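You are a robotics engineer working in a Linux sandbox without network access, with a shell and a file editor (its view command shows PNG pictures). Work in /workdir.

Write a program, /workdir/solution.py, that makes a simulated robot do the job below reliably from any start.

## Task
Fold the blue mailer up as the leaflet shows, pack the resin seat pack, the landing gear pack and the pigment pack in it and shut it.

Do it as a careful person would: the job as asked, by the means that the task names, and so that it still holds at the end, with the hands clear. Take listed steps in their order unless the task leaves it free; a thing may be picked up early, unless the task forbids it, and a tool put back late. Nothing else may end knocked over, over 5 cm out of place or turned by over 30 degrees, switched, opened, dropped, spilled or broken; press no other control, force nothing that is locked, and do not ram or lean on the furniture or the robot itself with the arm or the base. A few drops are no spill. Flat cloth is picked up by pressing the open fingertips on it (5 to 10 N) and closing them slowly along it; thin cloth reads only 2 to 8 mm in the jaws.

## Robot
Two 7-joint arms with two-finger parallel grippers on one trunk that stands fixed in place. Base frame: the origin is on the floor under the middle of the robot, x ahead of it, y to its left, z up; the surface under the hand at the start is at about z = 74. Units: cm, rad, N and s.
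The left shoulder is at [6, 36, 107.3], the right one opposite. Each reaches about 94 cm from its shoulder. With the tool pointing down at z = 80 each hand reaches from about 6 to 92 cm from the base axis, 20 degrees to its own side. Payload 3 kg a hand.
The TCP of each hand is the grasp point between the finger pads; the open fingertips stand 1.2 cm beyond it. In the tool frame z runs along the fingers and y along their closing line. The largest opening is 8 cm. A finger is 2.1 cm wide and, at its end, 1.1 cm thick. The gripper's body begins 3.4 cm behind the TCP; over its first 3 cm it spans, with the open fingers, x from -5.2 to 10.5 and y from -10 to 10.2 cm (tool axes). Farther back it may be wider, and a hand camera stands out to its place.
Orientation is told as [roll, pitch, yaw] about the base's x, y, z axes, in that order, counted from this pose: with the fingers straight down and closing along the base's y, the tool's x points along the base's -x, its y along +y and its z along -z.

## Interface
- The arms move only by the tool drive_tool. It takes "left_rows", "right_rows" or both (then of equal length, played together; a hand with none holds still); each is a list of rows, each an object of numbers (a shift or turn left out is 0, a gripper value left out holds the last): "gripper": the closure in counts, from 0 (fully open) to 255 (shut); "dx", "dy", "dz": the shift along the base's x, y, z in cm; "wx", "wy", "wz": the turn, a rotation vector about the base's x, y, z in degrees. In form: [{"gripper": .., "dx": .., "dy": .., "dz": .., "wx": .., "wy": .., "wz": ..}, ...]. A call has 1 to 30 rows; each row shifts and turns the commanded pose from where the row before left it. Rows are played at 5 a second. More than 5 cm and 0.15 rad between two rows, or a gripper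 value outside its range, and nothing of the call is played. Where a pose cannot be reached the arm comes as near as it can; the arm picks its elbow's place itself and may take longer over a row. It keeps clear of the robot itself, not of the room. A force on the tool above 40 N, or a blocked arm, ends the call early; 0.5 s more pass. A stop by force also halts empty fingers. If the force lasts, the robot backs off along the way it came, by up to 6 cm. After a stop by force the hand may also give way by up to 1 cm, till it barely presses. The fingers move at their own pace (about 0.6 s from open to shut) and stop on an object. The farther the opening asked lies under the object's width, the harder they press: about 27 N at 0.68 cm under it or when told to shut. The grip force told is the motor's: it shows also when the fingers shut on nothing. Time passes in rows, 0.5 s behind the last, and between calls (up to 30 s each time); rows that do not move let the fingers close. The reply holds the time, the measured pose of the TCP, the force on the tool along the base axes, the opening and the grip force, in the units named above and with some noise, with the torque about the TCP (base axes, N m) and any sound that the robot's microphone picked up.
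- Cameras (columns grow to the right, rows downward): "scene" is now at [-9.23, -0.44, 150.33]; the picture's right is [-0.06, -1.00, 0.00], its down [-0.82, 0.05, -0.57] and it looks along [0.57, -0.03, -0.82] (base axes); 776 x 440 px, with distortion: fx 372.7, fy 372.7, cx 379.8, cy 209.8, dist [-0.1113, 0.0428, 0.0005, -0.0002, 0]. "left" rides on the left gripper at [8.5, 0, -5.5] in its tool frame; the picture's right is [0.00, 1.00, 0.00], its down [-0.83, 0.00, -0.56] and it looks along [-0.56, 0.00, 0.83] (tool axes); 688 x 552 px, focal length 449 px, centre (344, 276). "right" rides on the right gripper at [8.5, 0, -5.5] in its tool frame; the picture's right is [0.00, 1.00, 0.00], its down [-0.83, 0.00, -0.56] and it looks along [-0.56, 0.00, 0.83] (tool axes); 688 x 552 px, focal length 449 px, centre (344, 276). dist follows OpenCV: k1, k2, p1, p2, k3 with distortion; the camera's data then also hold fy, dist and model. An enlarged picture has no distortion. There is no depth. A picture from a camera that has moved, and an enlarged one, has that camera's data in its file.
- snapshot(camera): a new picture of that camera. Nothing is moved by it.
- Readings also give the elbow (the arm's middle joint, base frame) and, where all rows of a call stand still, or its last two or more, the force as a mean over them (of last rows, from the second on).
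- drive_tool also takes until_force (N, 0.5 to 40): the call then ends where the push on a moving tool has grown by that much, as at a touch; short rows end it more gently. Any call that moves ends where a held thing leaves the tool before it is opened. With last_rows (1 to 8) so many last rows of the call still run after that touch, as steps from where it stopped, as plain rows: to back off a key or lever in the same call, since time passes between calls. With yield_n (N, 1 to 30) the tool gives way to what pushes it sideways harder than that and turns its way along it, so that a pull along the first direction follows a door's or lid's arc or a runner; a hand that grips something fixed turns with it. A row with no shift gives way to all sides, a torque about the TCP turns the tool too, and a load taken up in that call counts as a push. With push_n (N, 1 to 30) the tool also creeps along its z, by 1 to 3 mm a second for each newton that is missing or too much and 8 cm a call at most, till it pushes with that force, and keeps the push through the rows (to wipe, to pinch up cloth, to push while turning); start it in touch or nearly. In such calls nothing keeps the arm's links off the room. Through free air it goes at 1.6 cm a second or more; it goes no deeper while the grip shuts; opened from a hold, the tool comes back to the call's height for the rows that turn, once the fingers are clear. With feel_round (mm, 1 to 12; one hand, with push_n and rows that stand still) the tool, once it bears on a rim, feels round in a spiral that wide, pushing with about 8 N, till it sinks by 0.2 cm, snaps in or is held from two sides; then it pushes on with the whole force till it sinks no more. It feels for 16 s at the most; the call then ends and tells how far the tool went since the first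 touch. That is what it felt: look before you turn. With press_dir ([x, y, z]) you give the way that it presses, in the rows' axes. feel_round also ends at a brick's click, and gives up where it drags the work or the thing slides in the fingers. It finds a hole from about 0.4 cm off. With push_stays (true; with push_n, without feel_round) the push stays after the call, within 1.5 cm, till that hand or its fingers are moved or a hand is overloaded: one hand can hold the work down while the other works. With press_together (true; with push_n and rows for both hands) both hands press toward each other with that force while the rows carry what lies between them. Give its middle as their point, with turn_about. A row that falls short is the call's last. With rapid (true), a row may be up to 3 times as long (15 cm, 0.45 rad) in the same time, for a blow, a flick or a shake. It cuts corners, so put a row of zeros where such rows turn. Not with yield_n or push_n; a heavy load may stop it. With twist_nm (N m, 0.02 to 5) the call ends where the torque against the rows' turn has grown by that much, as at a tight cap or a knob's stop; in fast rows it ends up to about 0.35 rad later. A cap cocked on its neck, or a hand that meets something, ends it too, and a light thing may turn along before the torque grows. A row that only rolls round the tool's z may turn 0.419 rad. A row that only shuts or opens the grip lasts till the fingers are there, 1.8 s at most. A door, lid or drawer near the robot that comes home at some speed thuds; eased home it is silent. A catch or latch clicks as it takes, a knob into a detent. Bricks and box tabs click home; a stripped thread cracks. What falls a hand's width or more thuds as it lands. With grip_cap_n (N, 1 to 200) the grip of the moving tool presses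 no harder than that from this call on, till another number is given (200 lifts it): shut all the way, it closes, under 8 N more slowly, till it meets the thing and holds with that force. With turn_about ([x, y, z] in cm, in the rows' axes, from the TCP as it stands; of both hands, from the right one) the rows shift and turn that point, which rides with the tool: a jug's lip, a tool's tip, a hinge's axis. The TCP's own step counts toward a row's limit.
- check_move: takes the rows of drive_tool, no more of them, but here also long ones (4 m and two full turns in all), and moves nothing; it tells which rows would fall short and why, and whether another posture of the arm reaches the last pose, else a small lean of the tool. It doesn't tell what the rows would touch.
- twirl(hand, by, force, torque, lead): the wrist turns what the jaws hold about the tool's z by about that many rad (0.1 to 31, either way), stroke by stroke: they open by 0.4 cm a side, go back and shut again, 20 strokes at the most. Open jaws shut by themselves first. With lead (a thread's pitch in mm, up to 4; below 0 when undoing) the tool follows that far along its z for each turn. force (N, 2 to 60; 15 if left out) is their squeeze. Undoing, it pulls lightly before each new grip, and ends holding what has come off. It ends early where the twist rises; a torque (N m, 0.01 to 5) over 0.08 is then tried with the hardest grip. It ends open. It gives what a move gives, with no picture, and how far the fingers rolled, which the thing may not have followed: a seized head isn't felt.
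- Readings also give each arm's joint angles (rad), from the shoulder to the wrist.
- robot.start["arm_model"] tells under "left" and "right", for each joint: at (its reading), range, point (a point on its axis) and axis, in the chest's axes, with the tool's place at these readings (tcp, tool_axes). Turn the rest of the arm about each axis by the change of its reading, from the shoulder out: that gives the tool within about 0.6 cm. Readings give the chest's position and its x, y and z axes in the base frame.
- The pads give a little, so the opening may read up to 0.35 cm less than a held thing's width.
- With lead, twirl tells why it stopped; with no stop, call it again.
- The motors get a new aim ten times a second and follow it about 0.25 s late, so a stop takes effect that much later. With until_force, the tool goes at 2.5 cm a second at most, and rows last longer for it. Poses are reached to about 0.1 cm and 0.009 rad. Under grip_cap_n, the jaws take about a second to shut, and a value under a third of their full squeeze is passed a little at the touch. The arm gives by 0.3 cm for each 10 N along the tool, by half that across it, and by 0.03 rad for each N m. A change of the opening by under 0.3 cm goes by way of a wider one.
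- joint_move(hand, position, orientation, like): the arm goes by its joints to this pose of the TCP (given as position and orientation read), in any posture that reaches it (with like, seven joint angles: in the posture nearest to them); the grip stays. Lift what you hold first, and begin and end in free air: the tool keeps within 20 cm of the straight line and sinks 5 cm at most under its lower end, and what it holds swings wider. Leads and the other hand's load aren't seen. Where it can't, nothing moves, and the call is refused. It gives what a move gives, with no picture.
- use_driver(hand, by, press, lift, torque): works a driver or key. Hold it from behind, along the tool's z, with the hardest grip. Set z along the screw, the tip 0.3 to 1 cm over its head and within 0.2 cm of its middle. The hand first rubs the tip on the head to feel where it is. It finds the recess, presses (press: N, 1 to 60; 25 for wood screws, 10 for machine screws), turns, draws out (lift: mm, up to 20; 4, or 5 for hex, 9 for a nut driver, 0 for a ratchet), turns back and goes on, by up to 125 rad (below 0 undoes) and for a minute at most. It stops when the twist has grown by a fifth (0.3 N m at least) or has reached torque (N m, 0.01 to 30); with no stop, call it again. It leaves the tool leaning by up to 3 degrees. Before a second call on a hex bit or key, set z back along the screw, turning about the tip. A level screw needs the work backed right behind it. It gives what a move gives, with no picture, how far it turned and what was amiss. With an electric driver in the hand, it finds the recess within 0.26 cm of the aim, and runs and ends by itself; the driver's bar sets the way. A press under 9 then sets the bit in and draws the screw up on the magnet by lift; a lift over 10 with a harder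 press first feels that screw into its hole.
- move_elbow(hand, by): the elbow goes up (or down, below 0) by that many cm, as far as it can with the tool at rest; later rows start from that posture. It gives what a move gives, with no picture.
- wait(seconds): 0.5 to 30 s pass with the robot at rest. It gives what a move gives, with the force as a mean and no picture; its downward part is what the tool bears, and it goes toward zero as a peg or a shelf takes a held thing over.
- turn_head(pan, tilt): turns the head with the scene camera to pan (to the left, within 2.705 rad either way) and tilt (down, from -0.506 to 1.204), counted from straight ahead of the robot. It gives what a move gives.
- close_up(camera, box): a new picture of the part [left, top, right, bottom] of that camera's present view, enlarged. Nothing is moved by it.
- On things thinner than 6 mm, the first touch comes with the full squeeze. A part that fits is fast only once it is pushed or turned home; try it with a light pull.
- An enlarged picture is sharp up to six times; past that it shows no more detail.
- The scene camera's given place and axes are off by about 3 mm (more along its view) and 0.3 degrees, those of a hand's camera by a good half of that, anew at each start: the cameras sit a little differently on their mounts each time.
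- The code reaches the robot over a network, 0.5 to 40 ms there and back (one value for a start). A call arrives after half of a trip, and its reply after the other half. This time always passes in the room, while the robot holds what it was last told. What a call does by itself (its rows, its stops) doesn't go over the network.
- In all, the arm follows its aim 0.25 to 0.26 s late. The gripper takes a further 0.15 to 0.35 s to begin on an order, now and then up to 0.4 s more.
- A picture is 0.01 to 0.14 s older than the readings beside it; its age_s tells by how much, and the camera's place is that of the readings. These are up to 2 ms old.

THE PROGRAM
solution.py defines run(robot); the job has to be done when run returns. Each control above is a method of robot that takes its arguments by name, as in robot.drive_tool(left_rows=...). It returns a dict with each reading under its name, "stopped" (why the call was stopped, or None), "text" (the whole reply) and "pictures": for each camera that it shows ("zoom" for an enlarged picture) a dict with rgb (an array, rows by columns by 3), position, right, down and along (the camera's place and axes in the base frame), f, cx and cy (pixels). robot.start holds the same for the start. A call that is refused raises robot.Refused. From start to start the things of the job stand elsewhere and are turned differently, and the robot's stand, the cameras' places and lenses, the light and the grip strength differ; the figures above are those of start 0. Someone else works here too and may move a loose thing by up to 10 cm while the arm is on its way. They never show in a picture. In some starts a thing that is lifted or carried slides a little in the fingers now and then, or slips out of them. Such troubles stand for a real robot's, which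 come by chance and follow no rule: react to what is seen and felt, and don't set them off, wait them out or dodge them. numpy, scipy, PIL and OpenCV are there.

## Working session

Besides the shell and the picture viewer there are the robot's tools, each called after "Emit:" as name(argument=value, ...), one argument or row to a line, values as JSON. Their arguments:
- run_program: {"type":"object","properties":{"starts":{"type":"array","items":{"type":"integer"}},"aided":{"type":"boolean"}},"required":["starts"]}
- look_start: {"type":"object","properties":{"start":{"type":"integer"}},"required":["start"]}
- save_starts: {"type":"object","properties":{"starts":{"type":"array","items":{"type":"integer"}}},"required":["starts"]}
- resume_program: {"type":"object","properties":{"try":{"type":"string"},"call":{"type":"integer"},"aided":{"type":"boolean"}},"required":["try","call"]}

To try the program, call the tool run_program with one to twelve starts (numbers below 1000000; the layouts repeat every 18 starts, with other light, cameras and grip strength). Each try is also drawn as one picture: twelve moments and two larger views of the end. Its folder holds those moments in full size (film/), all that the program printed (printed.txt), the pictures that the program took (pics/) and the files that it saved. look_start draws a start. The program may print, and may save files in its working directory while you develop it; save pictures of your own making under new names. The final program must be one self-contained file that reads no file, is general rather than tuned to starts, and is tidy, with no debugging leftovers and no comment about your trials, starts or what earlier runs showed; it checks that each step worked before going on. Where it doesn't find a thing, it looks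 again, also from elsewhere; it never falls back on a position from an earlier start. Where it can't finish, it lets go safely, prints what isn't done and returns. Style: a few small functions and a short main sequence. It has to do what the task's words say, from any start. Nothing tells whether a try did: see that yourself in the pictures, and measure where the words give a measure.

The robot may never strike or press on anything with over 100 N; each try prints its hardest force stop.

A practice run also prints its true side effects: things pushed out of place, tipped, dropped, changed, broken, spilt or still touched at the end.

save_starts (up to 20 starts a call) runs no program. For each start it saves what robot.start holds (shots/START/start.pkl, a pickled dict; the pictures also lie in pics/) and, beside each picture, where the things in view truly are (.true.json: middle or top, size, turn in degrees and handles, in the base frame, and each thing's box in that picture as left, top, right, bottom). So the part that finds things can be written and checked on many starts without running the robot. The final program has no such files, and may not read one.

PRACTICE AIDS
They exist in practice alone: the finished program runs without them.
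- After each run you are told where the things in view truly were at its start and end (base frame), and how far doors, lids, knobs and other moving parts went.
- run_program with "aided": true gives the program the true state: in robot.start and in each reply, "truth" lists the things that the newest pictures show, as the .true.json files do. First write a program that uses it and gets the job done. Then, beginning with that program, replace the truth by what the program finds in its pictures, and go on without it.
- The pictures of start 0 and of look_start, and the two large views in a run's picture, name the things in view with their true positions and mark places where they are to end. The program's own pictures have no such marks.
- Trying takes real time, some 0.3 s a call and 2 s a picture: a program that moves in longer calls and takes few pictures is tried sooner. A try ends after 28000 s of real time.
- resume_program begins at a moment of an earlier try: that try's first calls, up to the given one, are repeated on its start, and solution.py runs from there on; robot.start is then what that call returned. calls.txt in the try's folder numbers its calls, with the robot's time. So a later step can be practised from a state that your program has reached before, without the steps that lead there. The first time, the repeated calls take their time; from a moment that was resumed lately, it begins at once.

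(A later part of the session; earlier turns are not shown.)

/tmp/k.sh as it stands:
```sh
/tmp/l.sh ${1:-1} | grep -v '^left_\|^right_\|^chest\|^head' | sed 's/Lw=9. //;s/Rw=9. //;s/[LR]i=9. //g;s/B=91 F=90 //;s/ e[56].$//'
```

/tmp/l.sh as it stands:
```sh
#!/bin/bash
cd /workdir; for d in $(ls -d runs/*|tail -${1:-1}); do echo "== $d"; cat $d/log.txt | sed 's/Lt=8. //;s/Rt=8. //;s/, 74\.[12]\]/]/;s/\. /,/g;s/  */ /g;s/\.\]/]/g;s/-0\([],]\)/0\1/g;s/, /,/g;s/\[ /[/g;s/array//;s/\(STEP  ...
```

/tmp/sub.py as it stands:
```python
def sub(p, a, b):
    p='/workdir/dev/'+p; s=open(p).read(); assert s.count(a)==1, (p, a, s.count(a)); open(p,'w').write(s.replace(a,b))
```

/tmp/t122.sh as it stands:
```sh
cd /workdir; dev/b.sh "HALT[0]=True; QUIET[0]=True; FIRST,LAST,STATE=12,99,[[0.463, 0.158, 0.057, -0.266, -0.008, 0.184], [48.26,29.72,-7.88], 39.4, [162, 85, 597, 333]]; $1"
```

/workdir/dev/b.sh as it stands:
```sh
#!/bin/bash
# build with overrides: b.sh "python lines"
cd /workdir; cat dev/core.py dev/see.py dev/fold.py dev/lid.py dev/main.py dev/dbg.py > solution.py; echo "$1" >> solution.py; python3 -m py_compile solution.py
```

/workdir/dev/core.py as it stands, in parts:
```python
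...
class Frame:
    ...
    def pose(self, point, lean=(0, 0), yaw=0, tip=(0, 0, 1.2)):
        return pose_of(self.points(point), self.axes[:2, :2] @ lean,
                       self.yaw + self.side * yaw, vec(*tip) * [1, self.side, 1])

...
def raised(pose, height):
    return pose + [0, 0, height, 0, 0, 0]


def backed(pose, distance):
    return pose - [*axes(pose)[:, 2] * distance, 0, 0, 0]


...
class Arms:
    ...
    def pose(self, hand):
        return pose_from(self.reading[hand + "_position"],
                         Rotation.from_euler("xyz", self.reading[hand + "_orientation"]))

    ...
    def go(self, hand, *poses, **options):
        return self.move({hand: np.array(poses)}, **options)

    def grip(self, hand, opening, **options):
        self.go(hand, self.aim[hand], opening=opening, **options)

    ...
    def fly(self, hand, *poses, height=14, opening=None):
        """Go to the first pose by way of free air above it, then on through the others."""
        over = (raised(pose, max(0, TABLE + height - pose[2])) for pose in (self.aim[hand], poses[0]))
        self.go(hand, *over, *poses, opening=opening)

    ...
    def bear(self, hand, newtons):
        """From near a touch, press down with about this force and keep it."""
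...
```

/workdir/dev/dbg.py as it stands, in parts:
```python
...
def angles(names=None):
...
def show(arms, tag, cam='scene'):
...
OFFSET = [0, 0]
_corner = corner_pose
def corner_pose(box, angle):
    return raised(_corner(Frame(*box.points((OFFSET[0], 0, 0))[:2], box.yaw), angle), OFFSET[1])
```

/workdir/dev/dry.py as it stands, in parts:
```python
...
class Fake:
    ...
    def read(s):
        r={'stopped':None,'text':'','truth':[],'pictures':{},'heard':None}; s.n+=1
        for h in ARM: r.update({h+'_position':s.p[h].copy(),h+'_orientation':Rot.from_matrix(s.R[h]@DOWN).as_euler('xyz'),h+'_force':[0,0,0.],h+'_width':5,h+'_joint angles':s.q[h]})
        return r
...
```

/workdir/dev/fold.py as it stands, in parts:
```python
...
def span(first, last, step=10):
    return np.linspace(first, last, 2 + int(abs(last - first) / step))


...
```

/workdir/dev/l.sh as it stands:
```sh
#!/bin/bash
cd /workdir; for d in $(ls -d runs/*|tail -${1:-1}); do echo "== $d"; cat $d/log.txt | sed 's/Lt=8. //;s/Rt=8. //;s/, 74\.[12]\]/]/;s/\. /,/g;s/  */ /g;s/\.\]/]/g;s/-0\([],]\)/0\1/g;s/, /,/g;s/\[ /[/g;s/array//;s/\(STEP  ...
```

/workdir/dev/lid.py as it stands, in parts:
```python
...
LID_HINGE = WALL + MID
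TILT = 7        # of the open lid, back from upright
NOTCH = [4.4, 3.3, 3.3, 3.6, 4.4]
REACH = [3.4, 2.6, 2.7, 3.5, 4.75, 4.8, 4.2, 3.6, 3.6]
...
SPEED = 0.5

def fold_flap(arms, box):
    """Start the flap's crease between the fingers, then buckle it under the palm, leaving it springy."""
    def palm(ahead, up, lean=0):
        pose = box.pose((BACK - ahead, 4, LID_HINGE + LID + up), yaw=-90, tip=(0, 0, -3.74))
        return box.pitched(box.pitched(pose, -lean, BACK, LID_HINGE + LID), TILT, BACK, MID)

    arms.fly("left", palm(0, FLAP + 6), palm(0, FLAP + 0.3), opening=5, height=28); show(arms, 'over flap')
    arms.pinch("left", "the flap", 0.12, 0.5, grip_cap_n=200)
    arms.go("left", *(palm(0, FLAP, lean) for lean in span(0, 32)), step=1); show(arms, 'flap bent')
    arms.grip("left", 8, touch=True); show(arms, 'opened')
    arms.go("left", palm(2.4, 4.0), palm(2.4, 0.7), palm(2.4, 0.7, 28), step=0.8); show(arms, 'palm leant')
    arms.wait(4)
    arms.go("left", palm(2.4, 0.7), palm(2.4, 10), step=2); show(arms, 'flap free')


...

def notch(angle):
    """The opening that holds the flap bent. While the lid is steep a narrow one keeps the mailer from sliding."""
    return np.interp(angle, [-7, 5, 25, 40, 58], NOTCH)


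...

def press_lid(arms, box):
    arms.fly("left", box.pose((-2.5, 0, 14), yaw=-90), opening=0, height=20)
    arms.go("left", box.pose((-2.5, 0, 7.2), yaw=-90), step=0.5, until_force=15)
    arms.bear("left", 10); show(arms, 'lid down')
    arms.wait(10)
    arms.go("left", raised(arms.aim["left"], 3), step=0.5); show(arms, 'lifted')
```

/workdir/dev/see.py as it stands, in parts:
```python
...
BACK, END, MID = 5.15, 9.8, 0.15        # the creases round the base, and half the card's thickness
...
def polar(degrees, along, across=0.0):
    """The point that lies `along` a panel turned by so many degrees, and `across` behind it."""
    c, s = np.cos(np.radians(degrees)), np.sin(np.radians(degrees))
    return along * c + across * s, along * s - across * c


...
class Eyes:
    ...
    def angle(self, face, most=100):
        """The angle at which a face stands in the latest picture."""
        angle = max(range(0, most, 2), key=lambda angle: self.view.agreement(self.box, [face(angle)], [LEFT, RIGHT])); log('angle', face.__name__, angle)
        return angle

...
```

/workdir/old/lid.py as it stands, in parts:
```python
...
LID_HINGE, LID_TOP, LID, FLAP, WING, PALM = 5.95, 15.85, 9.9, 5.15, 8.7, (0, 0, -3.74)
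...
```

```bash
cd /workdir; python3 - <<'EOF'
s=open('/workdir/dev/lid.py').read()
a=s.index('def notch'); b=s.index('def press_lid')
new='''def corner_pose(box, angle, opening):
    """The corner of lid and flap lies between the fingers; the rear fingertip is on the lid, turned by the angle."""
    keys = [-7, 3, 20, 44, 46, 58, 66, 76, 82, 90]
    x, z = polar(90 + angle, LID - np.interp(angle, keys, [3.4, 2.3, 2.8, 3.35, 4.35, 4.7, 4.75, 4.2, 3.6, 3.6]), MID)
    point = BACK + np.interp(angle, [-7, 3], [0.7, 0]) + x, 0, LID_HINGE + z
    lean = np.interp(angle, keys, [31, 23, 13, -5, -6, -12, -16, -5, 4, 6])
    return box.pose(point, (lean, 0), -90, tip=(0, opening / 2, 1.2))


def over_corner(arms, box):
    arms.fly("left", raised(backed(corner_pose(box, -TILT, WIDE), 4), 2.2), opening=WIDE, height=24); show(arms, 'over corner')


def tuck_lid(arms, box):
    """Bring the lid down by its corner, steering the flap in behind the front wall."""
    def turn(opening, *angles):
        arms.go("left", *(corner_pose(box, angle, opening) for angle in angles), step=SPEED); show(arms, 'lid %d' % angles[-1], 'right')

    turn(WIDE, -TILT)
    turn(NARROW, 3)
    arms.grip("left", NARROW, still=2, touch=True, grip_cap_n=8); show(arms, 'narrow', 'right')
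    turn(NARROW, *span(3, 44, 4))
    arms.grip("left", WIDE, still=2, touch=True); show(arms, 'wide', 'right')
    turn(WIDE, *span(46, 87, 4))
    arms.bear("left", 10); show(arms, 'lid pressed')
    arms.go("left", raised(arms.aim["left"], 4), step=0.5); show(arms, 'lifted')


'''
s=s[:a]+new+s[b:]
a=s.index('NOTCH = ['); b=s.index('\n\ndef fold_flap')
s=s[:a]+"WIDE, NARROW = 4.4, 3.4     # openings that hold the flap bent; the narrow one also holds the mailer down\nSPEED = 0.5\n"+s[b:]
open('/workdir/dev/lid.py','w').write(s)
exec(open('/tmp/sub.py').read())
sub('dbg.py','def corner_pose(box, angle):','def corner_pose(box, angle, opening):')
sub('dbg.py','box.yaw), angle), OFFSET','box.yaw), angle, opening), OFFSET')
EOF
/tmp/t122.sh "OFFSET=[0.6,0]"
```

```text
(no output)
```

Emit:
resume_program(
  try="111_start122",
  call=344,
  aided=true,
)

```text
start 122: the program ran to its end; ended at 851 s after 48 calls; force stops 0; side effects: none; picture: runs/120_start122/film.png
truly, at the start (base frame, cm): blue mailer middle [55.0, 15.7, 74.1], turned -54.0 degrees; resin seat pack middle [53.3, -33.9, 75.2], turned 155.0 degrees; blue mailer inside top [55.3, 16.0, 74.3], turned -54.0 degrees; landing gear pack middle [56.0, -27.2, 75.2], turned 158.0 degrees; pigment pack middle [58.7, -20.6, 75.2], turned 161.0 degrees; spares tray middle [56.0, -27.2, 74.4], turned 158.0 degrees; blue mailer back wall middle [61.5, 20.4, 74.1], turned to -0.0 degrees (shut 90.0, open 0.0); blue mailer left back ear middle [54.5, 29.9, 74.1], turned to 0.0 degrees (shut 90.0, open 0.0); blue mailer left outer wall middle [47.5, 26.1, 74.1], turned to -0.0 degrees (shut 90.0, open 0.0); blue mailer left wall top middle [45.6, 28.7, 74.1], turned to -0.0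 degrees (shut 90.0, open 0.0); blue mailer left lid wing middle [61.6, 33.8, 74.1], turned to 0.0 degrees (shut 90.0, open 0.0); blue mailer front wall middle [48.4, 11.1, 74.1], turned to 0.0 degrees (shut 90.0, open 0.0); blue mailer lid middle [67.9, 25.0, 74.1], turned to -0.0 degrees (shut 90.0, open 0.0); blue mailer left front ear middle [41.7, 20.7, 74.1], turned to -0.0 degrees (shut 90.0, open 0.0); blue mailer left inner wall middle [43.8, 31.3, 74.1], turned to -0.0 degrees (shut 90.0, open 0.0); blue mailer right back ear middle [68.2, 10.8, 74.1], turned to 0.0 degrees (shut 90.0, open 0.0)
truly, at the end (base frame, cm): blue mailer middle [48.1, 30.1, 74.1], turned -98.0 degrees; blue mailer left wall top middle [49.3, 39.5, 80.0], turned to 82.9 degrees (shut 90.0, open 0.0); blue mailer left outer wall middle [49.4, 39.8, 77.1], turned to 89.6 degrees (shut 90.0, open 0.0); blue mailer left inner wall middle [49.3, 39.1, 77.2], turned to 96.4 degrees (shut 90.0, open 0.0); spares tray middle [56.0, -27.2, 74.4], turned 158.0 degrees; blue mailer lid middle [48.1, 30.1, 79.8], turned to 90.6 degrees (shut 90.0, open 0.0); blue mailer tuck flap middle [43.2, 30.7, 77.1], turned to 89.0 degrees (shut 90.0, open 0.0); blue mailer front wall middle [42.9, 30.8, 77.0], turned to 89.0 degrees (shut 90.0, open 0.0); blue mailer back wall middle [53.1, 29.4, 77.1], turned to 91.3 degrees (shut 90.0, open 0.0); blue mailer right wall top middle [46.8, 20.6, 80.0], turned to 80.2 degrees (shut 90.0, open 0.0); blue mailer right lid wing middle [47.0, 21.5, 77.7], turned to 93.2 degrees (shut 90.0, open 0.0); blue mailer right inner wall middle [46.8, 21.0, 77.2], turned to 99.0 degrees (shut 90.0, open 0.0); blue mailer right outer wall middle [46.7, 20.3, 77.1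], turned to 89.6 degrees (shut 90.0, open 0.0)
truly, parts that move: blue mailer back wall turns from 90 (shut) to 0 (open) degrees: -0 at the start, -0 to 91.3 on the way, 91.3 at the end; blue mailer left back ear turns from 90 (shut) to 0 (open) degrees: 0 at the start, 0 to 89.5 on the way, 89.5 at the end; blue mailer left outer wall turns from 90 (shut) to 0 (open) degrees: -0 at the start, -0 to 89.6 on the way, 89.6 at the end; blue mailer left wall top turns from 90 (shut) to 0 (open) degrees: -0 at the start, -0 to 82.9 on the way, 82.9 at the end; blue mailer left lid wing turns from 90 (shut) to 0 (open) degrees: 0 at the start, 0 to 92.5 on the way, 92.4 at the end; blue mailer front wall turns from 90 (shut) to 0 (open) degrees: 0 at the start, 0 to 89.9 on the way, 89 at the end; blue mailer lid turns from 90 (shut) to 0 (open) degrees: -0 at the start, -1.3 to 91.4 on the way, 90.6 at the end; blue mailer left front ear turns from 90 (shut) to 0 (open) degrees: -0 at the start, -0 to -0 on the way, -0 at the end
The mailer is folded, packed and shut.
```

```bash
/tmp/k.sh; /tmp/t122.sh "OFFSET=[-0.6,0]"
```

```text
== runs/120_start122
0 STEP shut the lid 
1 find 0 [48.19 29.82 -7.66] 0.89 ('err',([0.09,-0.08,-0.66]))
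1 card? (6,-5,14) [-2.16 -2.14]
3 over corner | B=83 flap=66 | [48.1,29.9] -97.0 0 w 4.39 5.04
4 in place? [-0.11 0.84 0.3 ] 1.0
7 find 0 [48.19 29.81 -7.81] 0.89 ('err',([0.09,-0.09,-0.81]))
9 over corner | B=83 flap=66 | [48.1,29.9] -97.0 0 w 4.39 5.04
11 lid -7 | B=83 F=90 flap=119 lid=2 | [48.1,29.9] -97.0 0 FL [0,0,3] w 4.45 5.04
13 lid 3 | B=84 F=90 flap=105 lid=5 | [48.1,29.9] -97.0 0 FL [0,-1,3] w 4.41 5.04
15 narrow | B=85 F=90 flap=112 lid=4 | [47.9,29.9] -97.0 0 w 3.46 5.04
16 stopped in row 5 (left hand): the held thing left the tool; the commanded pose is now the [-0.6 0.8 2.2] [-0.4 0.4 0,]
19 lid 44 | flap=135 lid=30 | [47.4,30.0] -98.0 0 FL [0,-1,7] w 3.44 5.04
21 wide | flap=127 lid=23 | [47.2,30.0] -98.0 0 FL [0,1,3] w 4.44 5.04
23 lid 87 | flap=100 lid=78 | [47.7,30.0] -98.0 0 FL [-3,3,16] w 5.46 5.04
26 lid pressed | flap=100 lid=78 | [47.7,30.0] -98.0 0 FL [-2,3,11] w 5.44 5.04
28 lifted | flap=105 lid=67 | [47.8,30.1] -98.0 0 w 4.53 5.04
38 lid down | B=91 F=89 flap=88 lid=91 | [48.0,30.1] -98.0 0 FL [-1,2,9] w 0.01 5.04
41 lifted | B=91 F=89 flap=89 lid=91 | [48.1,30.1] -98.0 0 w 0.01 5.04
44 find 0 [48.06 30.02 -8.3 ] 0.90 ('err',([-0.04,-0.08,-0.3 ]))
46 shut? [0.8 0.85 -2.68]
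```

Emit:
resume_program(
  try="111_start122",
  call=344,
  aided=true,
)

```text
start 122: the program ran to its end; ended at 855 s after 52 calls; force stops 0; side effects: none; picture: runs/121_start122/film.png
truly, at the start (base frame, cm): blue mailer middle [55.0, 15.7, 74.1], turned -54.0 degrees; resin seat pack middle [53.3, -33.9, 75.2], turned 155.0 degrees; blue mailer inside top [55.3, 16.0, 74.3], turned -54.0 degrees; landing gear pack middle [56.0, -27.2, 75.2], turned 158.0 degrees; pigment pack middle [58.7, -20.6, 75.2], turned 161.0 degrees; spares tray middle [56.0, -27.2, 74.4], turned 158.0 degrees; blue mailer back wall middle [61.5, 20.4, 74.1], turned to -0.0 degrees (shut 90.0, open 0.0); blue mailer left back ear middle [54.5, 29.9, 74.1], turned to 0.0 degrees (shut 90.0, open 0.0); blue mailer left outer wall middle [47.5, 26.1, 74.1], turned to -0.0 degrees (shut 90.0, open 0.0); blue mailer left wall top middle [45.6, 28.7, 74.1], turned to -0.0 degrees (shut 90.0, open 0.0); blue mailer left lid wing middle [61.6, 33.8, 74.1], turned to 0.0 degrees (shut 90.0, open 0.0); blue mailer front wall middle [48.4, 11.1, 74.1], turned to 0.0 degrees (shut 90.0, open 0.0); blue mailer lid middle [67.9, 25.0, 74.1], turned to -0.0 degrees (shut 90.0, open 0.0); blue mailer left front ear middle [41.7, 20.7, 74.1], turned to -0.0 degrees (shut 90.0, open 0.0); blue mailer left inner wall middle [43.8, 31.3, 74.1], turned to -0.0 degrees (shut 90.0, open 0.0); blue mailer right back ear middle [68.2, 10.8, 74.1], turned to 0.0 degrees (shut 90.0, open 0.0)
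truly, at the end (base frame, cm): blue mailer middle [47.2, 29.9, 74.1], turned -98.0 degrees; blue mailer left wall top middle [48.4, 39.4, 80.0], turned to 82.9 degrees (shut 90.0, open 0.0); blue mailer left outer wall middle [48.5, 39.7, 77.1], turned to 89.6 degrees (shut 90.0, open 0.0); blue mailer left inner wall middle [48.4, 39.0, 77.2], turned to 96.3 degrees (shut 90.0, open 0.0); spares tray middle [56.0, -27.2, 74.4], turned 158.0 degrees; blue mailer lid middle [47.2, 29.9, 79.7], turned to 91.3 degrees (shut 90.0, open 0.0); blue mailer front wall middle [42.0, 30.6, 77.0], turned to 89.0 degrees (shut 90.0, open 0.0); blue mailer tuck flap middle [42.3, 30.6, 76.9], turned to 88.2 degrees (shut 90.0, open 0.0); blue mailer back wall middle [52.2, 29.3, 77.1], turned to 91.3 degrees (shut 90.0, open 0.0); blue mailer right wall top middle [45.9, 20.5, 80.0], turned to 80.3 degrees (shut 90.0, open 0.0); blue mailer right lid wing middle [46.1, 21.4, 77.6], turned to 93.2 degrees (shut 90.0, open 0.0); blue mailer right inner wall middle [45.9, 20.9, 77.2], turned to 98.9 degrees (shut 90.0, open 0.0); blue mailer right outer wall middle [45.8, 20.2, 77.1], turned to 89.6 degrees (shut 90.0, open 0.0)
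truly, parts that move: blue mailer back wall turns from 90 (shut) to 0 (open) degrees: -0 at the start, -0 to 91.3 on the way, 91.3 at the end; blue mailer left back ear turns from 90 (shut) to 0 (open) degrees: 0 at the start, 0 to 89.5 on the way, 89.5 at the end; blue mailer left outer wall turns from 90 (shut) to 0 (open) degrees: -0 at the start, -0 to 89.6 on the way, 89.6 at the end; blue mailer left wall top turns from 90 (shut) to 0 (open) degrees: -0 at the start, -0 to 82.9 on the way, 82.9 at the end; blue mailer left lid wing turns from 90 (shut) to 0 (open) degrees: 0 at the start, 0 to 92.5 on the way, 92.5 at the end; blue mailer front wall turns from 90 (shut) to 0 (open) degrees: 0 at the start, 0 to 89.9 on the way, 89 at the end; blue mailer lid turns from 90 (shut) to 0 (open) degrees: -0 at the start, -1.3 to 91.4 on the way, 91.3 at the end; blue mailer left front ear turns from 90 (shut) to 0 (open) degrees: -0 at the start, -0 to -0 on the way, -0 at the end
The mailer is folded, packed and shut.
```

```bash
/tmp/k.sh
```

```text
== runs/121_start122
0 STEP shut the lid 
1 find 0 [48.19 29.81 -7.68] 0.89 ('err',([0.09,-0.09,-0.68]))
1 card? (6,-5,14) [-2.16 -2.14]
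3 over corner | B=83 flap=66 | [48.1,29.9] -97.0 0 w 4.39 5.04
4 in place? [-0.17 0.56 0.12] 0.5
7 find 0 [48.19 29.82 -7.73] 0.90 ('err',([0.09,-0.08,-0.73]))
9 over corner | B=83 flap=66 | [48.1,29.9] -97.0 0 FL [-2,0,0] w 4.39 5.04
11 lid -7 | B=83 F=90 flap=113 lid=4 | [48.1,29.8] -97.0 0 FL [-1,0,3] w 4.44 5.04
13 lid 3 | B=88 F=90 flap=101 lid=6 | [47.8,29.9] -97.0 0 FL [0,2,2] w 4.39 5.04
15 narrow | B=89 F=90 flap=108 lid=5 | [47.6,29.9] -97.0 0 w 3.47 5.04
16 stopped in row 6 (left hand): the held thing left the tool; the commanded pose is now the [-0.7 -0.1 2.9] [0,0,0]
19 lid 44 | flap=120 lid=41 | [47.6,29.9] -97.0 0 FL [-2,-1,6] w 3.45 5.04
21 wide | flap=110 lid=37 | [47.7,29.9] -98.0 0 FL [-1,0,4] w 4.37 5.04
23 lid 87 | B=91 F=89 flap=94 lid=85 | [47.1,30.0] -98.0 0 FL [1,0,4] w 4.35 5.04
29 lid pressed | B=91 F=89 flap=88 lid=91 | [47.1,30.0] -98.0 0 FL [-2,0,8] w 4.31 5.04
31 lifted | B=91 F=89 flap=88 lid=91 | [47.1,30.0] -98.0 0 w 4.40 5.04
42 lid down | B=91 F=89 flap=88 lid=91 | [47.1,30.0] -98.0 0 FL [-2,2,9] w 0.00 5.04
45 lifted | B=91 F=89 flap=88 lid=91 | [47.2,29.9] -98.0 0 w 0.00 5.04
48 find 0 [47.16 29.91 -8.21] 0.91 ('err',([-0.04,0.01,-0.21]))
50 shut? [0.78 0.84 -2.72]
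```

```bash
cd /workdir; cat /tmp/st.py; sed -n '255,292p' runs/111_start117/calls.txt | cut -c1-150; ls runs/111_start117/pics | grep png | head -50 | tr '\n' ' '
```

```text
# offline: recover Eyes state (error) from a tidy run's pictures. usage: st.py RUN
import sys,os,json,glob,re; os.chdir('/tmp')
import numpy as np; from PIL import Image
G={}; exec(open('/workdir/old/v111.py').read(),G); globals().update({k:v for k,v in G.items() if not k.startswith('__')})
def load(f):
    j=json.load(open(f[:-4]+'.json')); j['rgb']=np.array(Image.open(f).convert('RGB')); return j
d='/workdir/runs/'+sys.argv[1]
z=sorted(glob.glob(d+'/pics/*_zoom.png')); l=[f for f in sorted(glob.glob(d+'/pics/*_left.png')) if '/000_' not in f]
class R: start={'pictures':{'scene':json.load(open(d+'/pics/000_scene.json'))}}
class A:
    robot=R
    def clear(s): pass
    def fly(s,*a,**k): pass
    def call(s,name,**k):
        if name=='close_up': return {'pictures':{'zoom':load(z.pop(0))}}
        if name=='snapshot': return {'pictures':{'left':load(l.pop(0))}}
e=Eyes(A()); e.begin()
print([e.error.round(3).tolist(),'BOX',round(float(e.edge),2),e.window])
for f in sys.argv[2:]:
    v=View(load(d+'/pics/%s_zoom.png'%f),e.error); b=v.fit(v.search(Frame(52,28,0),SHELL+[lid_face(84)],12,32),SHELL,[lid_face(84)]); print(f,b.place.round(2),v.agreement(b,SHELL,[lid_face(84)]))
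255 589.8 s close_up
256 592.8 s drive_tool
257 592.8 s snapshot
258 594.3 s drive_tool
259 594.4 s snapshot
260 596.3 s drive_tool
261 598.1 s drive_tool
262 601.8 s drive_tool
263 605.4 s drive_tool
264 607.1 s drive_tool
265 608.7 s drive_tool
266 610.0 s drive_tool
267 610.1 s snapshot
268 613.6 s drive_tool
269 614.9 s joint_move
270 614.9 s close_up
271 615.2 s close_up
272 618.1 s drive_tool
273 618.2 s snapshot
274 619.7 s drive_tool
275 619.8 s snapshot
276 621.7 s drive_tool
277 623.3 s drive_tool
278 627.2 s drive_tool
279 629.8 s drive_tool
280 630.8 s drive_tool
281 631.5 s drive_tool
282 632.5 s drive_tool
283 633.4 s drive_tool
284 635.1 s drive_tool
285 638.2 s drive_tool
286 640.1 s joint_move
287 640.1 s close_up
288 646.2 s drive_tool
289 647.8 s drive_tool
290 650.9 s drive_tool
291 652.1 s drive_tool
292 653.6 s drive_tool
000_left.png 000_right.png 000_scene.png 007_zoom.png 010_left.png 012_left.png 016_zoom.png 017_zoom.png 029_zoom.png 041_zoom.png 069_zoom.png 070_zoom.png 096_zoom.png 097_zoom.png 107_zoom.png 147_zoom.png 148_zoom.png 205_zoom.png 206_zoom.png 215_zoom.png 229_zoom.png 269_zoom.png 270_zoom.png 279_zoom.png 280_zoom.png 282_right.png 284_right.png 293_right.png 296_zoom.png 297_zoom.png 299_right.png 301_right.png 309_right.png 313_zoom.png 314_zoom.png 316_right.png 318_right.png 330_zoom.png 339_zoom.png 341_right.png 344_zoom.png 353_zoom.png 354_zoom.png 356_right.png 358_right.png 366_zoom.png 375_zoom.png 376_zoom.png 378_right.png 380_right.png 
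```

```bash
cd /workdir; python3 /tmp/st.py 111_start117 313 330 | tee /tmp/o.txt; python3 - <<'EOF'
import subprocess
L=open('/tmp/o.txt').read().split('\n')
st=L[0].replace("'BOX'","[49,19,14]")
open('/tmp/t117.sh','w').write('cd /workdir; dev/b.sh "HALT[0]=False; QUIET[0]=True; FIRST,LAST,STATE=8,9,%s; $1"\n'%st)
EOF
chmod +x /tmp/t117.sh; /tmp/t117.sh pass
```

```text
[[-0.699, 0.135, -0.135, 0.159, -0.233, -0.098], 'BOX', 39.5, [212, 114, 546, 305]]
313 [48.95 18.9  14.25] 0.711864406779661
330 [46.18 31.31 15.51] 0.7117903930131004
```

Emit:
resume_program(
  try="111_start117",
  call=269,
  aided=true,
)

```text
start 117: the program ran to its end; ended at 638 s after 21 calls; force stops 0; side effects: none; picture: runs/122_start117/film.png
truly, at the start (base frame, cm): blue mailer middle [60.5, 18.5, 74.1], turned -117.0 degrees; resin seat pack middle [52.2, -32.2, 75.2], turned 144.0 degrees; blue mailer inside top [60.9, 18.3, 74.3], turned -117.0 degrees; landing gear pack middle [56.1, -26.2, 75.2], turned 147.0 degrees; pigment pack middle [60.0, -20.1, 75.2], turned 150.0 degrees; blue mailer front wall middle [53.4, 22.1, 74.1], turned to 0.0 degrees (shut 90.0, open 0.0); blue mailer back wall middle [67.7, 14.8, 74.1], turned to -0.0 degrees (shut 90.0, open 0.0); blue mailer right outer wall middle [54.7, 7.1, 74.1], turned to -0.0 degrees (shut 90.0, open 0.0); spares tray middle [56.1, -26.2, 74.4], turned 147.0 degrees; blue mailer right front ear middle [48.2, 11.6, 74.1], turned to -0.0 degrees (shut 90.0, open 0.0); blue mailer right back ear middle [62.2, 4.4, 74.1], turned to 0.0 degrees (shut 90.0, open 0.0); blue mailer right wall top middle [53.3, 4.3, 74.1], turned to -0.0 degrees (shut 90.0, open 0.0); blue mailer left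 outer wall middle [66.3, 29.8, 74.1], turned to -0.0 degrees (shut 90.0, open 0.0); blue mailer right inner wall middle [51.8, 1.4, 74.1], turned to -0.0 degrees (shut 90.0, open 0.0); blue mailer left front ear middle [58.8, 32.5, 74.1], turned to -0.0 degrees (shut 90.0, open 0.0); blue mailer lid middle [74.7, 11.2, 74.1], turned to -0.0 degrees (shut 90.0, open 0.0)
truly, at the end (base frame, cm): blue mailer middle [49.1, 19.1, 74.1], turned -76.0 degrees; resin seat pack middle [48.2, 23.8, 75.1], turned -166.0 degrees; blue mailer inside top [49.5, 19.2, 74.3], turned -76.0 degrees; landing gear pack middle [50.6, 14.4, 75.1], turned -167.0 degrees; pigment pack middle [49.1, 18.8, 75.1], turned -166.0 degrees; blue mailer lid middle [55.4, 20.6, 84.9], turned to -0.9 degrees (shut 90.0, open 0.0); blue mailer tuck flap middle [56.4, 20.9, 92.3], turned to 1.2 degrees (shut 90.0, open 0.0); blue mailer front wall middle [44.1, 17.9, 77.0], turned to 89.8 degrees (shut 90.0, open 0.0); blue mailer right wall top middle [51.4, 9.9, 80.0], turned to 86.6 degrees (shut 90.0, open 0.0); blue mailer left wall top middle [46.9, 28.4, 80.0], turned to 86.1 degrees (shut 90.0, open 0.0); blue mailer right lid wing middle [58.0, 10.1, 84.9], turned to -1.0 degrees (shut 90.0, open 0.0); blue mailer back wall middle [54.5, 20.4, 77.0], turned to 83.3 degrees (shut 90.0, open 0.0); blue mailer left lid wing middle [52.9, 31.1, 84.9], turned to -0.0 degrees (shut 90.0, open 0.0); blue mailer right inner wall middle [51.3, 10.2, 77.2], turned to 92.6 degrees (shut 90.0, open 0.0); blue mailer left inner wall middle [47.0, 28.0, 77.2], turned to 93.2 degrees (shut 90.0, open 0.0); blue mailer right front ear middle [48.5, 9.2, 76.9], turned to 89.5 degrees (shut 90.0, open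 0.0)
truly, parts that move: blue mailer front wall turns from 90 (shut) to 0 (open) degrees: 0 at the start, -7 to 145.2 on the way, 89.8 at the end; blue mailer back wall turns from 90 (shut) to 0 (open) degrees: -0 at the start, -0.1 to 150.8 on the way, 83.3 at the end; blue mailer right outer wall turns from 90 (shut) to 0 (open) degrees: -0 at the start, -2.4 to 90.3 on the way, 89.5 at the end; blue mailer right front ear turns from 90 (shut) to 0 (open) degrees: -0 at the start, -24.7 to 172 on the way, 89.5 at the end; blue mailer right back ear turns from 90 (shut) to 0 (open) degrees: 0 at the start, -39.1 to 161.2 on the way, 89.4 at the end; blue mailer right wall top turns from 90 (shut) to 0 (open) degrees: -0 at the start, -0.5 to 89.1 on the way, 86.6 at the end; blue mailer left outer wall turns from 90 (shut) to 0 (open) degrees: -0 at the start, -0 to 90.4 on the way, 89.5 at the end; blue mailer right inner wall turns from 90 (shut) to 0 (open) degrees: -0 at the start, -0 to 107 on the way, 92.6 at the end
The mailer is folded, packed and shut.
```

```bash
/tmp/k.sh; ls /workdir/runs/122_start117/pics | grep png | tail -22 | tr '\n' ' '
```

```text
== runs/122_start117
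0 STEP pack the pigment pack 
1 find 0 [49,18.91 14.24] 0.74 ('err',([0.1 ,-0.09,0.24]))
4 pack 9 True [60.05 -20.09 -29.75] [60.22 -20.13 -26.27] ('err',([0.05,0.01,0.25]))
6 pack 3.5 True [60.12 -20.14 -29.96] [60.05 -20.09 -29.75] ('err',([0.12,-0.04,0.04]))
11 picked | | [48.9,19.0] -76.0 0 w 3.97 4.09
13 over box | B=83 F=90 | [48.9,19.0] -76.0 0 w 3.97 4.10
14 in place? [-0.07 0,-0.19] 0.9873417721518988
16 in box | B=83 F=90 | [49.1,19.1] -76.0 0 FR [-1,-1,4] w 3.97 4.10
19 stowed | B=83 F=90 | [49.1,19.1] -76.0 0 w 3.97 4.78
21 packed? [0.1 -0.06 0,]
314_zoom.png 315_zoom.png 317_right.png 319_right.png 322_scene.png 323_right.png 324_left.png 326_scene.png 327_right.png 329_scene.png 332_scene.png 334_right.png 
```

```bash
cd /workdir; cat runs/111_start117/printed.txt; cat > solution.py <<'EOF'
def run(robot):
    f=open('log.txt','w')
    print(robot.start['text'][:1500], file=f)
    for c in ('scene','right'):
        r=robot.snapshot(camera=c)
        for t in r.get('truth') or []:
            if t['name'] in ('blue mailer','pigment pack'): print(c,t,file=f)
EOF
```

```text
Trouble: a move was stopped: stopped in row 7 (right hand): the force on the tool changed by as much as was asked; the commanded pose now lies on the row's line, as far along as the tool got
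Trouble: a move was stopped: stopped in row 10 (right hand): the force on the tool changed by as much as was asked; the commanded pose now lies on the row's line, as far along as the tool got
The mailer is folded, packed and shut.
```

Emit:
resume_program(
  try="111_start117",
  call=278,
  aided=true,
)

```text
start 117: the program ran to its end; ended at 629 s after 2 calls; force stops 0; side effects: pigments is still touched; picture: runs/123_start117/film.png
truly, at the start (base frame, cm): blue mailer middle [60.5, 18.5, 74.1], turned -117.0 degrees; resin seat pack middle [52.2, -32.2, 75.2], turned 144.0 degrees; blue mailer inside top [60.9, 18.3, 74.3], turned -117.0 degrees; landing gear pack middle [56.1, -26.2, 75.2], turned 147.0 degrees; pigment pack middle [60.0, -20.1, 75.2], turned 150.0 degrees; blue mailer front wall middle [53.4, 22.1, 74.1], turned to 0.0 degrees (shut 90.0, open 0.0); blue mailer back wall middle [67.7, 14.8, 74.1], turned to -0.0 degrees (shut 90.0, open 0.0); blue mailer right outer wall middle [54.7, 7.1, 74.1], turned to -0.0 degrees (shut 90.0, open 0.0); spares tray middle [56.1, -26.2, 74.4], turned 147.0 degrees; blue mailer right front ear middle [48.2, 11.6, 74.1], turned to -0.0 degrees (shut 90.0, open 0.0); blue mailer right back ear middle [62.2, 4.4, 74.1], turned to 0.0 degrees (shut 90.0, open 0.0); blue mailer right wall top middle [53.3, 4.3, 74.1], turned to -0.0 degrees (shut 90.0, open 0.0); blue mailer left outer wall middle [66.3, 29.8, 74.1], turned to -0.0 degrees (shut 90.0, open 0.0); blue mailer right inner wall middle [51.8, 1.4, 74.1], turned to -0.0 degrees (shut 90.0, open 0.0); blue mailer left front ear middle [58.8, 32.5, 74.1], turned to -0.0 degrees (shut 90.0, open 0.0); blue mailer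 lid middle [74.7, 11.2, 74.1], turned to -0.0 degrees (shut 90.0, open 0.0)
truly, at the end (base frame, cm): blue mailer middle [48.9, 19.0, 74.1], turned -76.0 degrees; resin seat pack middle [47.9, 23.6, 75.1], turned -166.0 degrees; blue mailer inside top [49.3, 19.1, 74.3], turned -76.0 degrees; landing gear pack middle [50.4, 14.3, 75.1], turned -167.0 degrees; pigment pack middle [49.3, 18.8, 83.7], turned -166.0 degrees; blue mailer lid middle [55.2, 20.5, 84.9], turned to -1.1 degrees (shut 90.0, open 0.0); blue mailer front wall middle [43.9, 17.7, 77.0], turned to 89.8 degrees (shut 90.0, open 0.0); blue mailer back wall middle [54.3, 20.3, 77.0], turned to 83.3 degrees (shut 90.0, open 0.0); blue mailer right wall top middle [51.2, 9.7, 80.0], turned to 86.6 degrees (shut 90.0, open 0.0); blue mailer left wall top middle [46.7, 28.2, 80.0], turned to 86.1 degrees (shut 90.0, open 0.0); blue mailer tuck flap middle [56.2, 20.8, 92.3], turned to 1.2 degrees (shut 90.0, open 0.0); blue mailer right inner wall middle [51.1, 10.1, 77.2], turned to 92.6 degrees (shut 90.0, open 0.0); blue mailer left inner wall middle [46.7, 27.8, 77.2], turned to 93.2 degrees (shut 90.0, open 0.0); blue mailer right outer wall middle [51.3, 9.4, 77.1], turned to 89.5 degrees (shut 90.0, open 0.0); blue mailer right back ear middle [54.4, 10.5, 77.2], turned to 89.4 degrees (shut 90.0, open 0.0); blue mailer left outer wall middle [46.6, 28.5, 77.1], turned to 89.5 degrees (shut 90.0, open 0.0)
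truly, parts that move: blue mailer front wall turns from 90 (shut) to 0 (open) degrees: 0 at the start, 0 to 89.8 on the way, 89.8 at the end; blue mailer back wall turns from 90 (shut) to 0 (open) degrees: -0 at the start, -0 to 83.3 on the way, 83.3 at the end; blue mailer right outer wall turns from 90 (shut) to 0 (open) degrees: -0 at the start, -0 to 89.5 on the way, 89.5 at the end; blue mailer right front ear turns from 90 (shut) to 0 (open) degrees: -0 at the start, -0 to -0 on the way, -0 at the end; blue mailer right back ear turns from 90 (shut) to 0 (open) degrees: 0 at the start, 0 to 89.4 on the way, 89.4 at the end; blue mailer right wall top turns from 90 (shut) to 0 (open) degrees: -0 at the start, -0 to 86.6 on the way, 86.6 at the end; blue mailer left outer wall turns from 90 (shut) to 0 (open) degrees: -0 at the start, -0 to 89.5 on the way, 89.5 at the end; blue mailer right inner wall turns from 90 (shut) to 0 (open) degrees: -0 at the start, -0 to 92.6 on the way, 92.6 at the end
```

```bash
cd /workdir; grep -v '^left_\|^chest\|^head' runs/123_start117/log.txt | cut -c1-400; ls runs/123_start117/pics | grep png | tail -3
```

```text
time: 629.3
right_position: [48.31, 18.57, 84.74]
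right_orientation: [-0.007, 0.007, 0.251]
right_force: [0.2, 0.4, 0.0]
right_ft_torque: [0.01, 0.0, 0.03]
right_width: 4.1
right_gripper_force: 22.6
right_joint angles: [0.642, 0.74, 0.319, 1.611, -0.29, 0.848, 0.827]
right_elbow: [26.17, -17.64, 125.57]
right joints allow a turn about the tool's z of: [1.745, -4.887]
scene {'name': 'blue mailer', 'centre': [48.9, 19.0, 74.1], 'size': [19.6, 10.3, 0.3], 'yaw': -76.0, 'tilt': 0, 'foot_top_z': [74.0, 74.3]}
scene {'name': 'pigment pack', 'centre': [49.3, 18.8, 83.7], 'size': [6.0, 4.2, 1.6], 'yaw': -166.0, 'tilt': 4, 'foot_top_z': [82.7, 84.7]}
right {'name': 'blue mailer', 'centre': [48.9, 19.0, 74.1], 'size': [19.6, 10.3, 0.3], 'yaw': -76.0, 'tilt': 0, 'foot_top_z': [74.0, 74.3]}
right {'name': 'pigment pack', 'centre': [49.3, 18.8, 83.7], 'size': [6.0, 4.2, 1.6], 'yaw': -166.0, 'tilt': 4, 'foot_top_z': [82.7, 84.7]}
325_scene.png
326_right.png
```

```bash
cd /workdir; ls runs/111_start117 runs/111_start117/film | tr '\n' ' '; python3 - <<'EOF'
from PIL import Image
d='/workdir/runs/111_start117/pics/'
ims=[Image.open(d+f).convert('RGB').resize((600,343)) for f in ('314_zoom.png','330_zoom.png','339_zoom.png','344_zoom.png')]
o=Image.new('RGB',(1200,686))
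for i,m in enumerate(ims): o.paste(m,(600*(i%2),343*(i//2)))
o.save('/workdir/pics/s.png')
EOF
```

```text
runs/111_start117: calls.txt film film.png pics printed.txt solution.py  runs/111_start117/film: 00_0s.png 01_51s.png 02_79s.png 03_122s.png 04_186s.png 05_232s.png 06_335s.png 07_418s.png 08_582s.png 09_801s.png 10_891s.png 11_1002s.png 
```

View /workdir/pics/s.png

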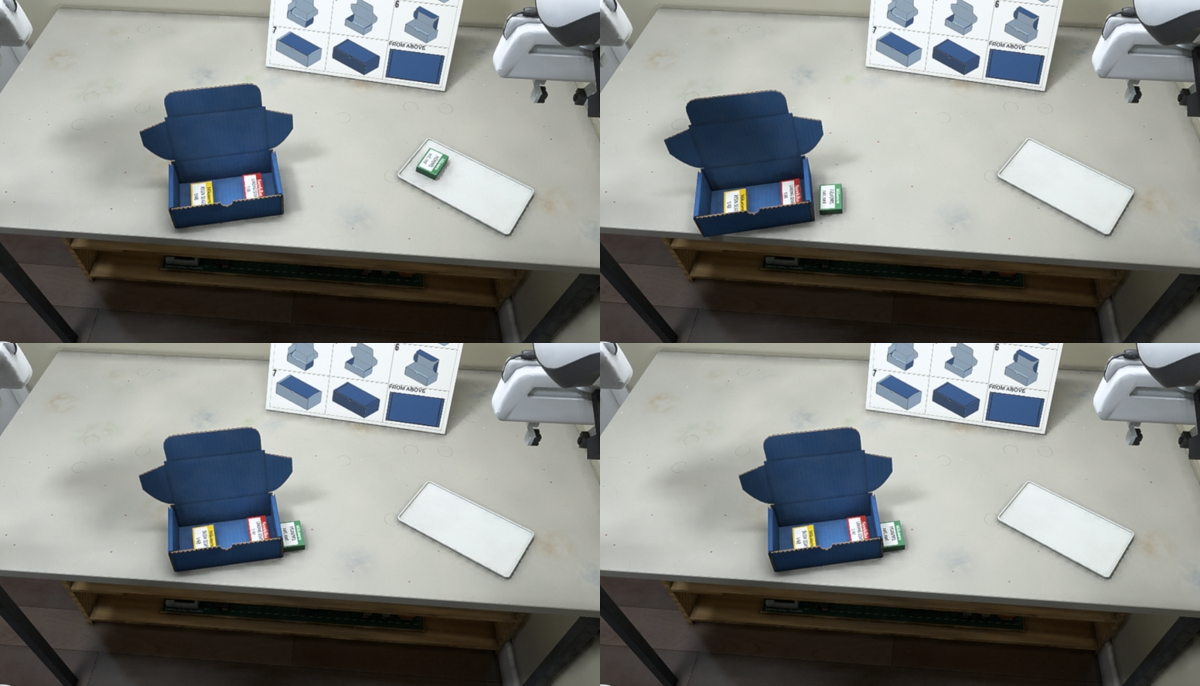

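View /workdir/runs/123_start117/pics/326_right.png

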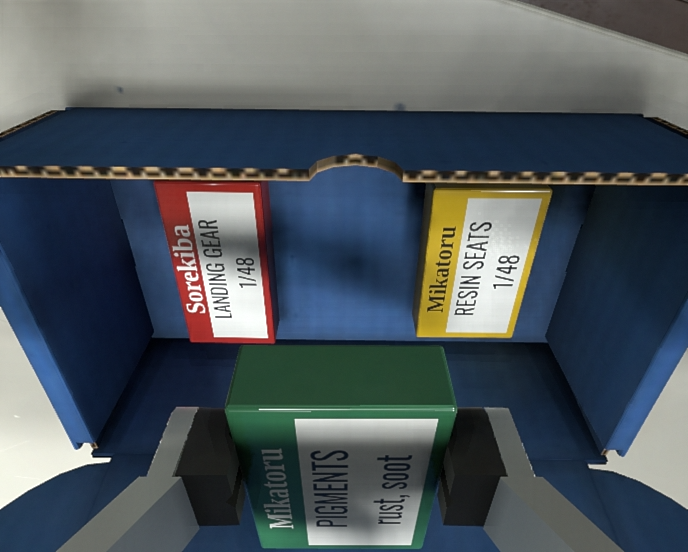

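```bash
cd /workdir; grep -l "slipped\|not in the mailer\|stopped" runs/10[5-9]*/printed.txt runs/11[01]*/printed.txt | while read f; do echo $f; cut -c1-140 $f; done
```

```text
runs/108_start106/printed.txt
Trouble: the pigment pack slipped out
Trouble: a move was stopped: stopped in row 4 (right hand): the force on the tool passed its limit at 44 N (the readings are from after the 
Trouble: a move was stopped: stopped in row 4 (right hand): the force on the tool passed its limit at 40 N (the readings are from after the 
Trouble: a move was stopped: stopped in row 4 (right hand): the force on the tool passed its limit at 40 N (the readings are from after the 
Not done: pack the pigment pack, fold the flap, fold the left wing, fold the right wing, shut the lid
runs/111_start117/printed.txt
Trouble: a move was stopped: stopped in row 7 (right hand): the force on the tool changed by as much as was asked; the commanded pose now li
Trouble: a move was stopped: stopped in row 10 (right hand): the force on the tool changed by as much as was asked; the commanded pose now l
The mailer is folded, packed and shut.
runs/111_start122/printed.txt
Trouble: a move was stopped: stopped in row 10 (left hand): the force on the tool passed its limit at 45 N (the readings are from after the 
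Trouble: the lid did not stay shut
Trouble: the lid did not stay shut
Trouble: the lid did not stay shut
Not done: shut the lid
```

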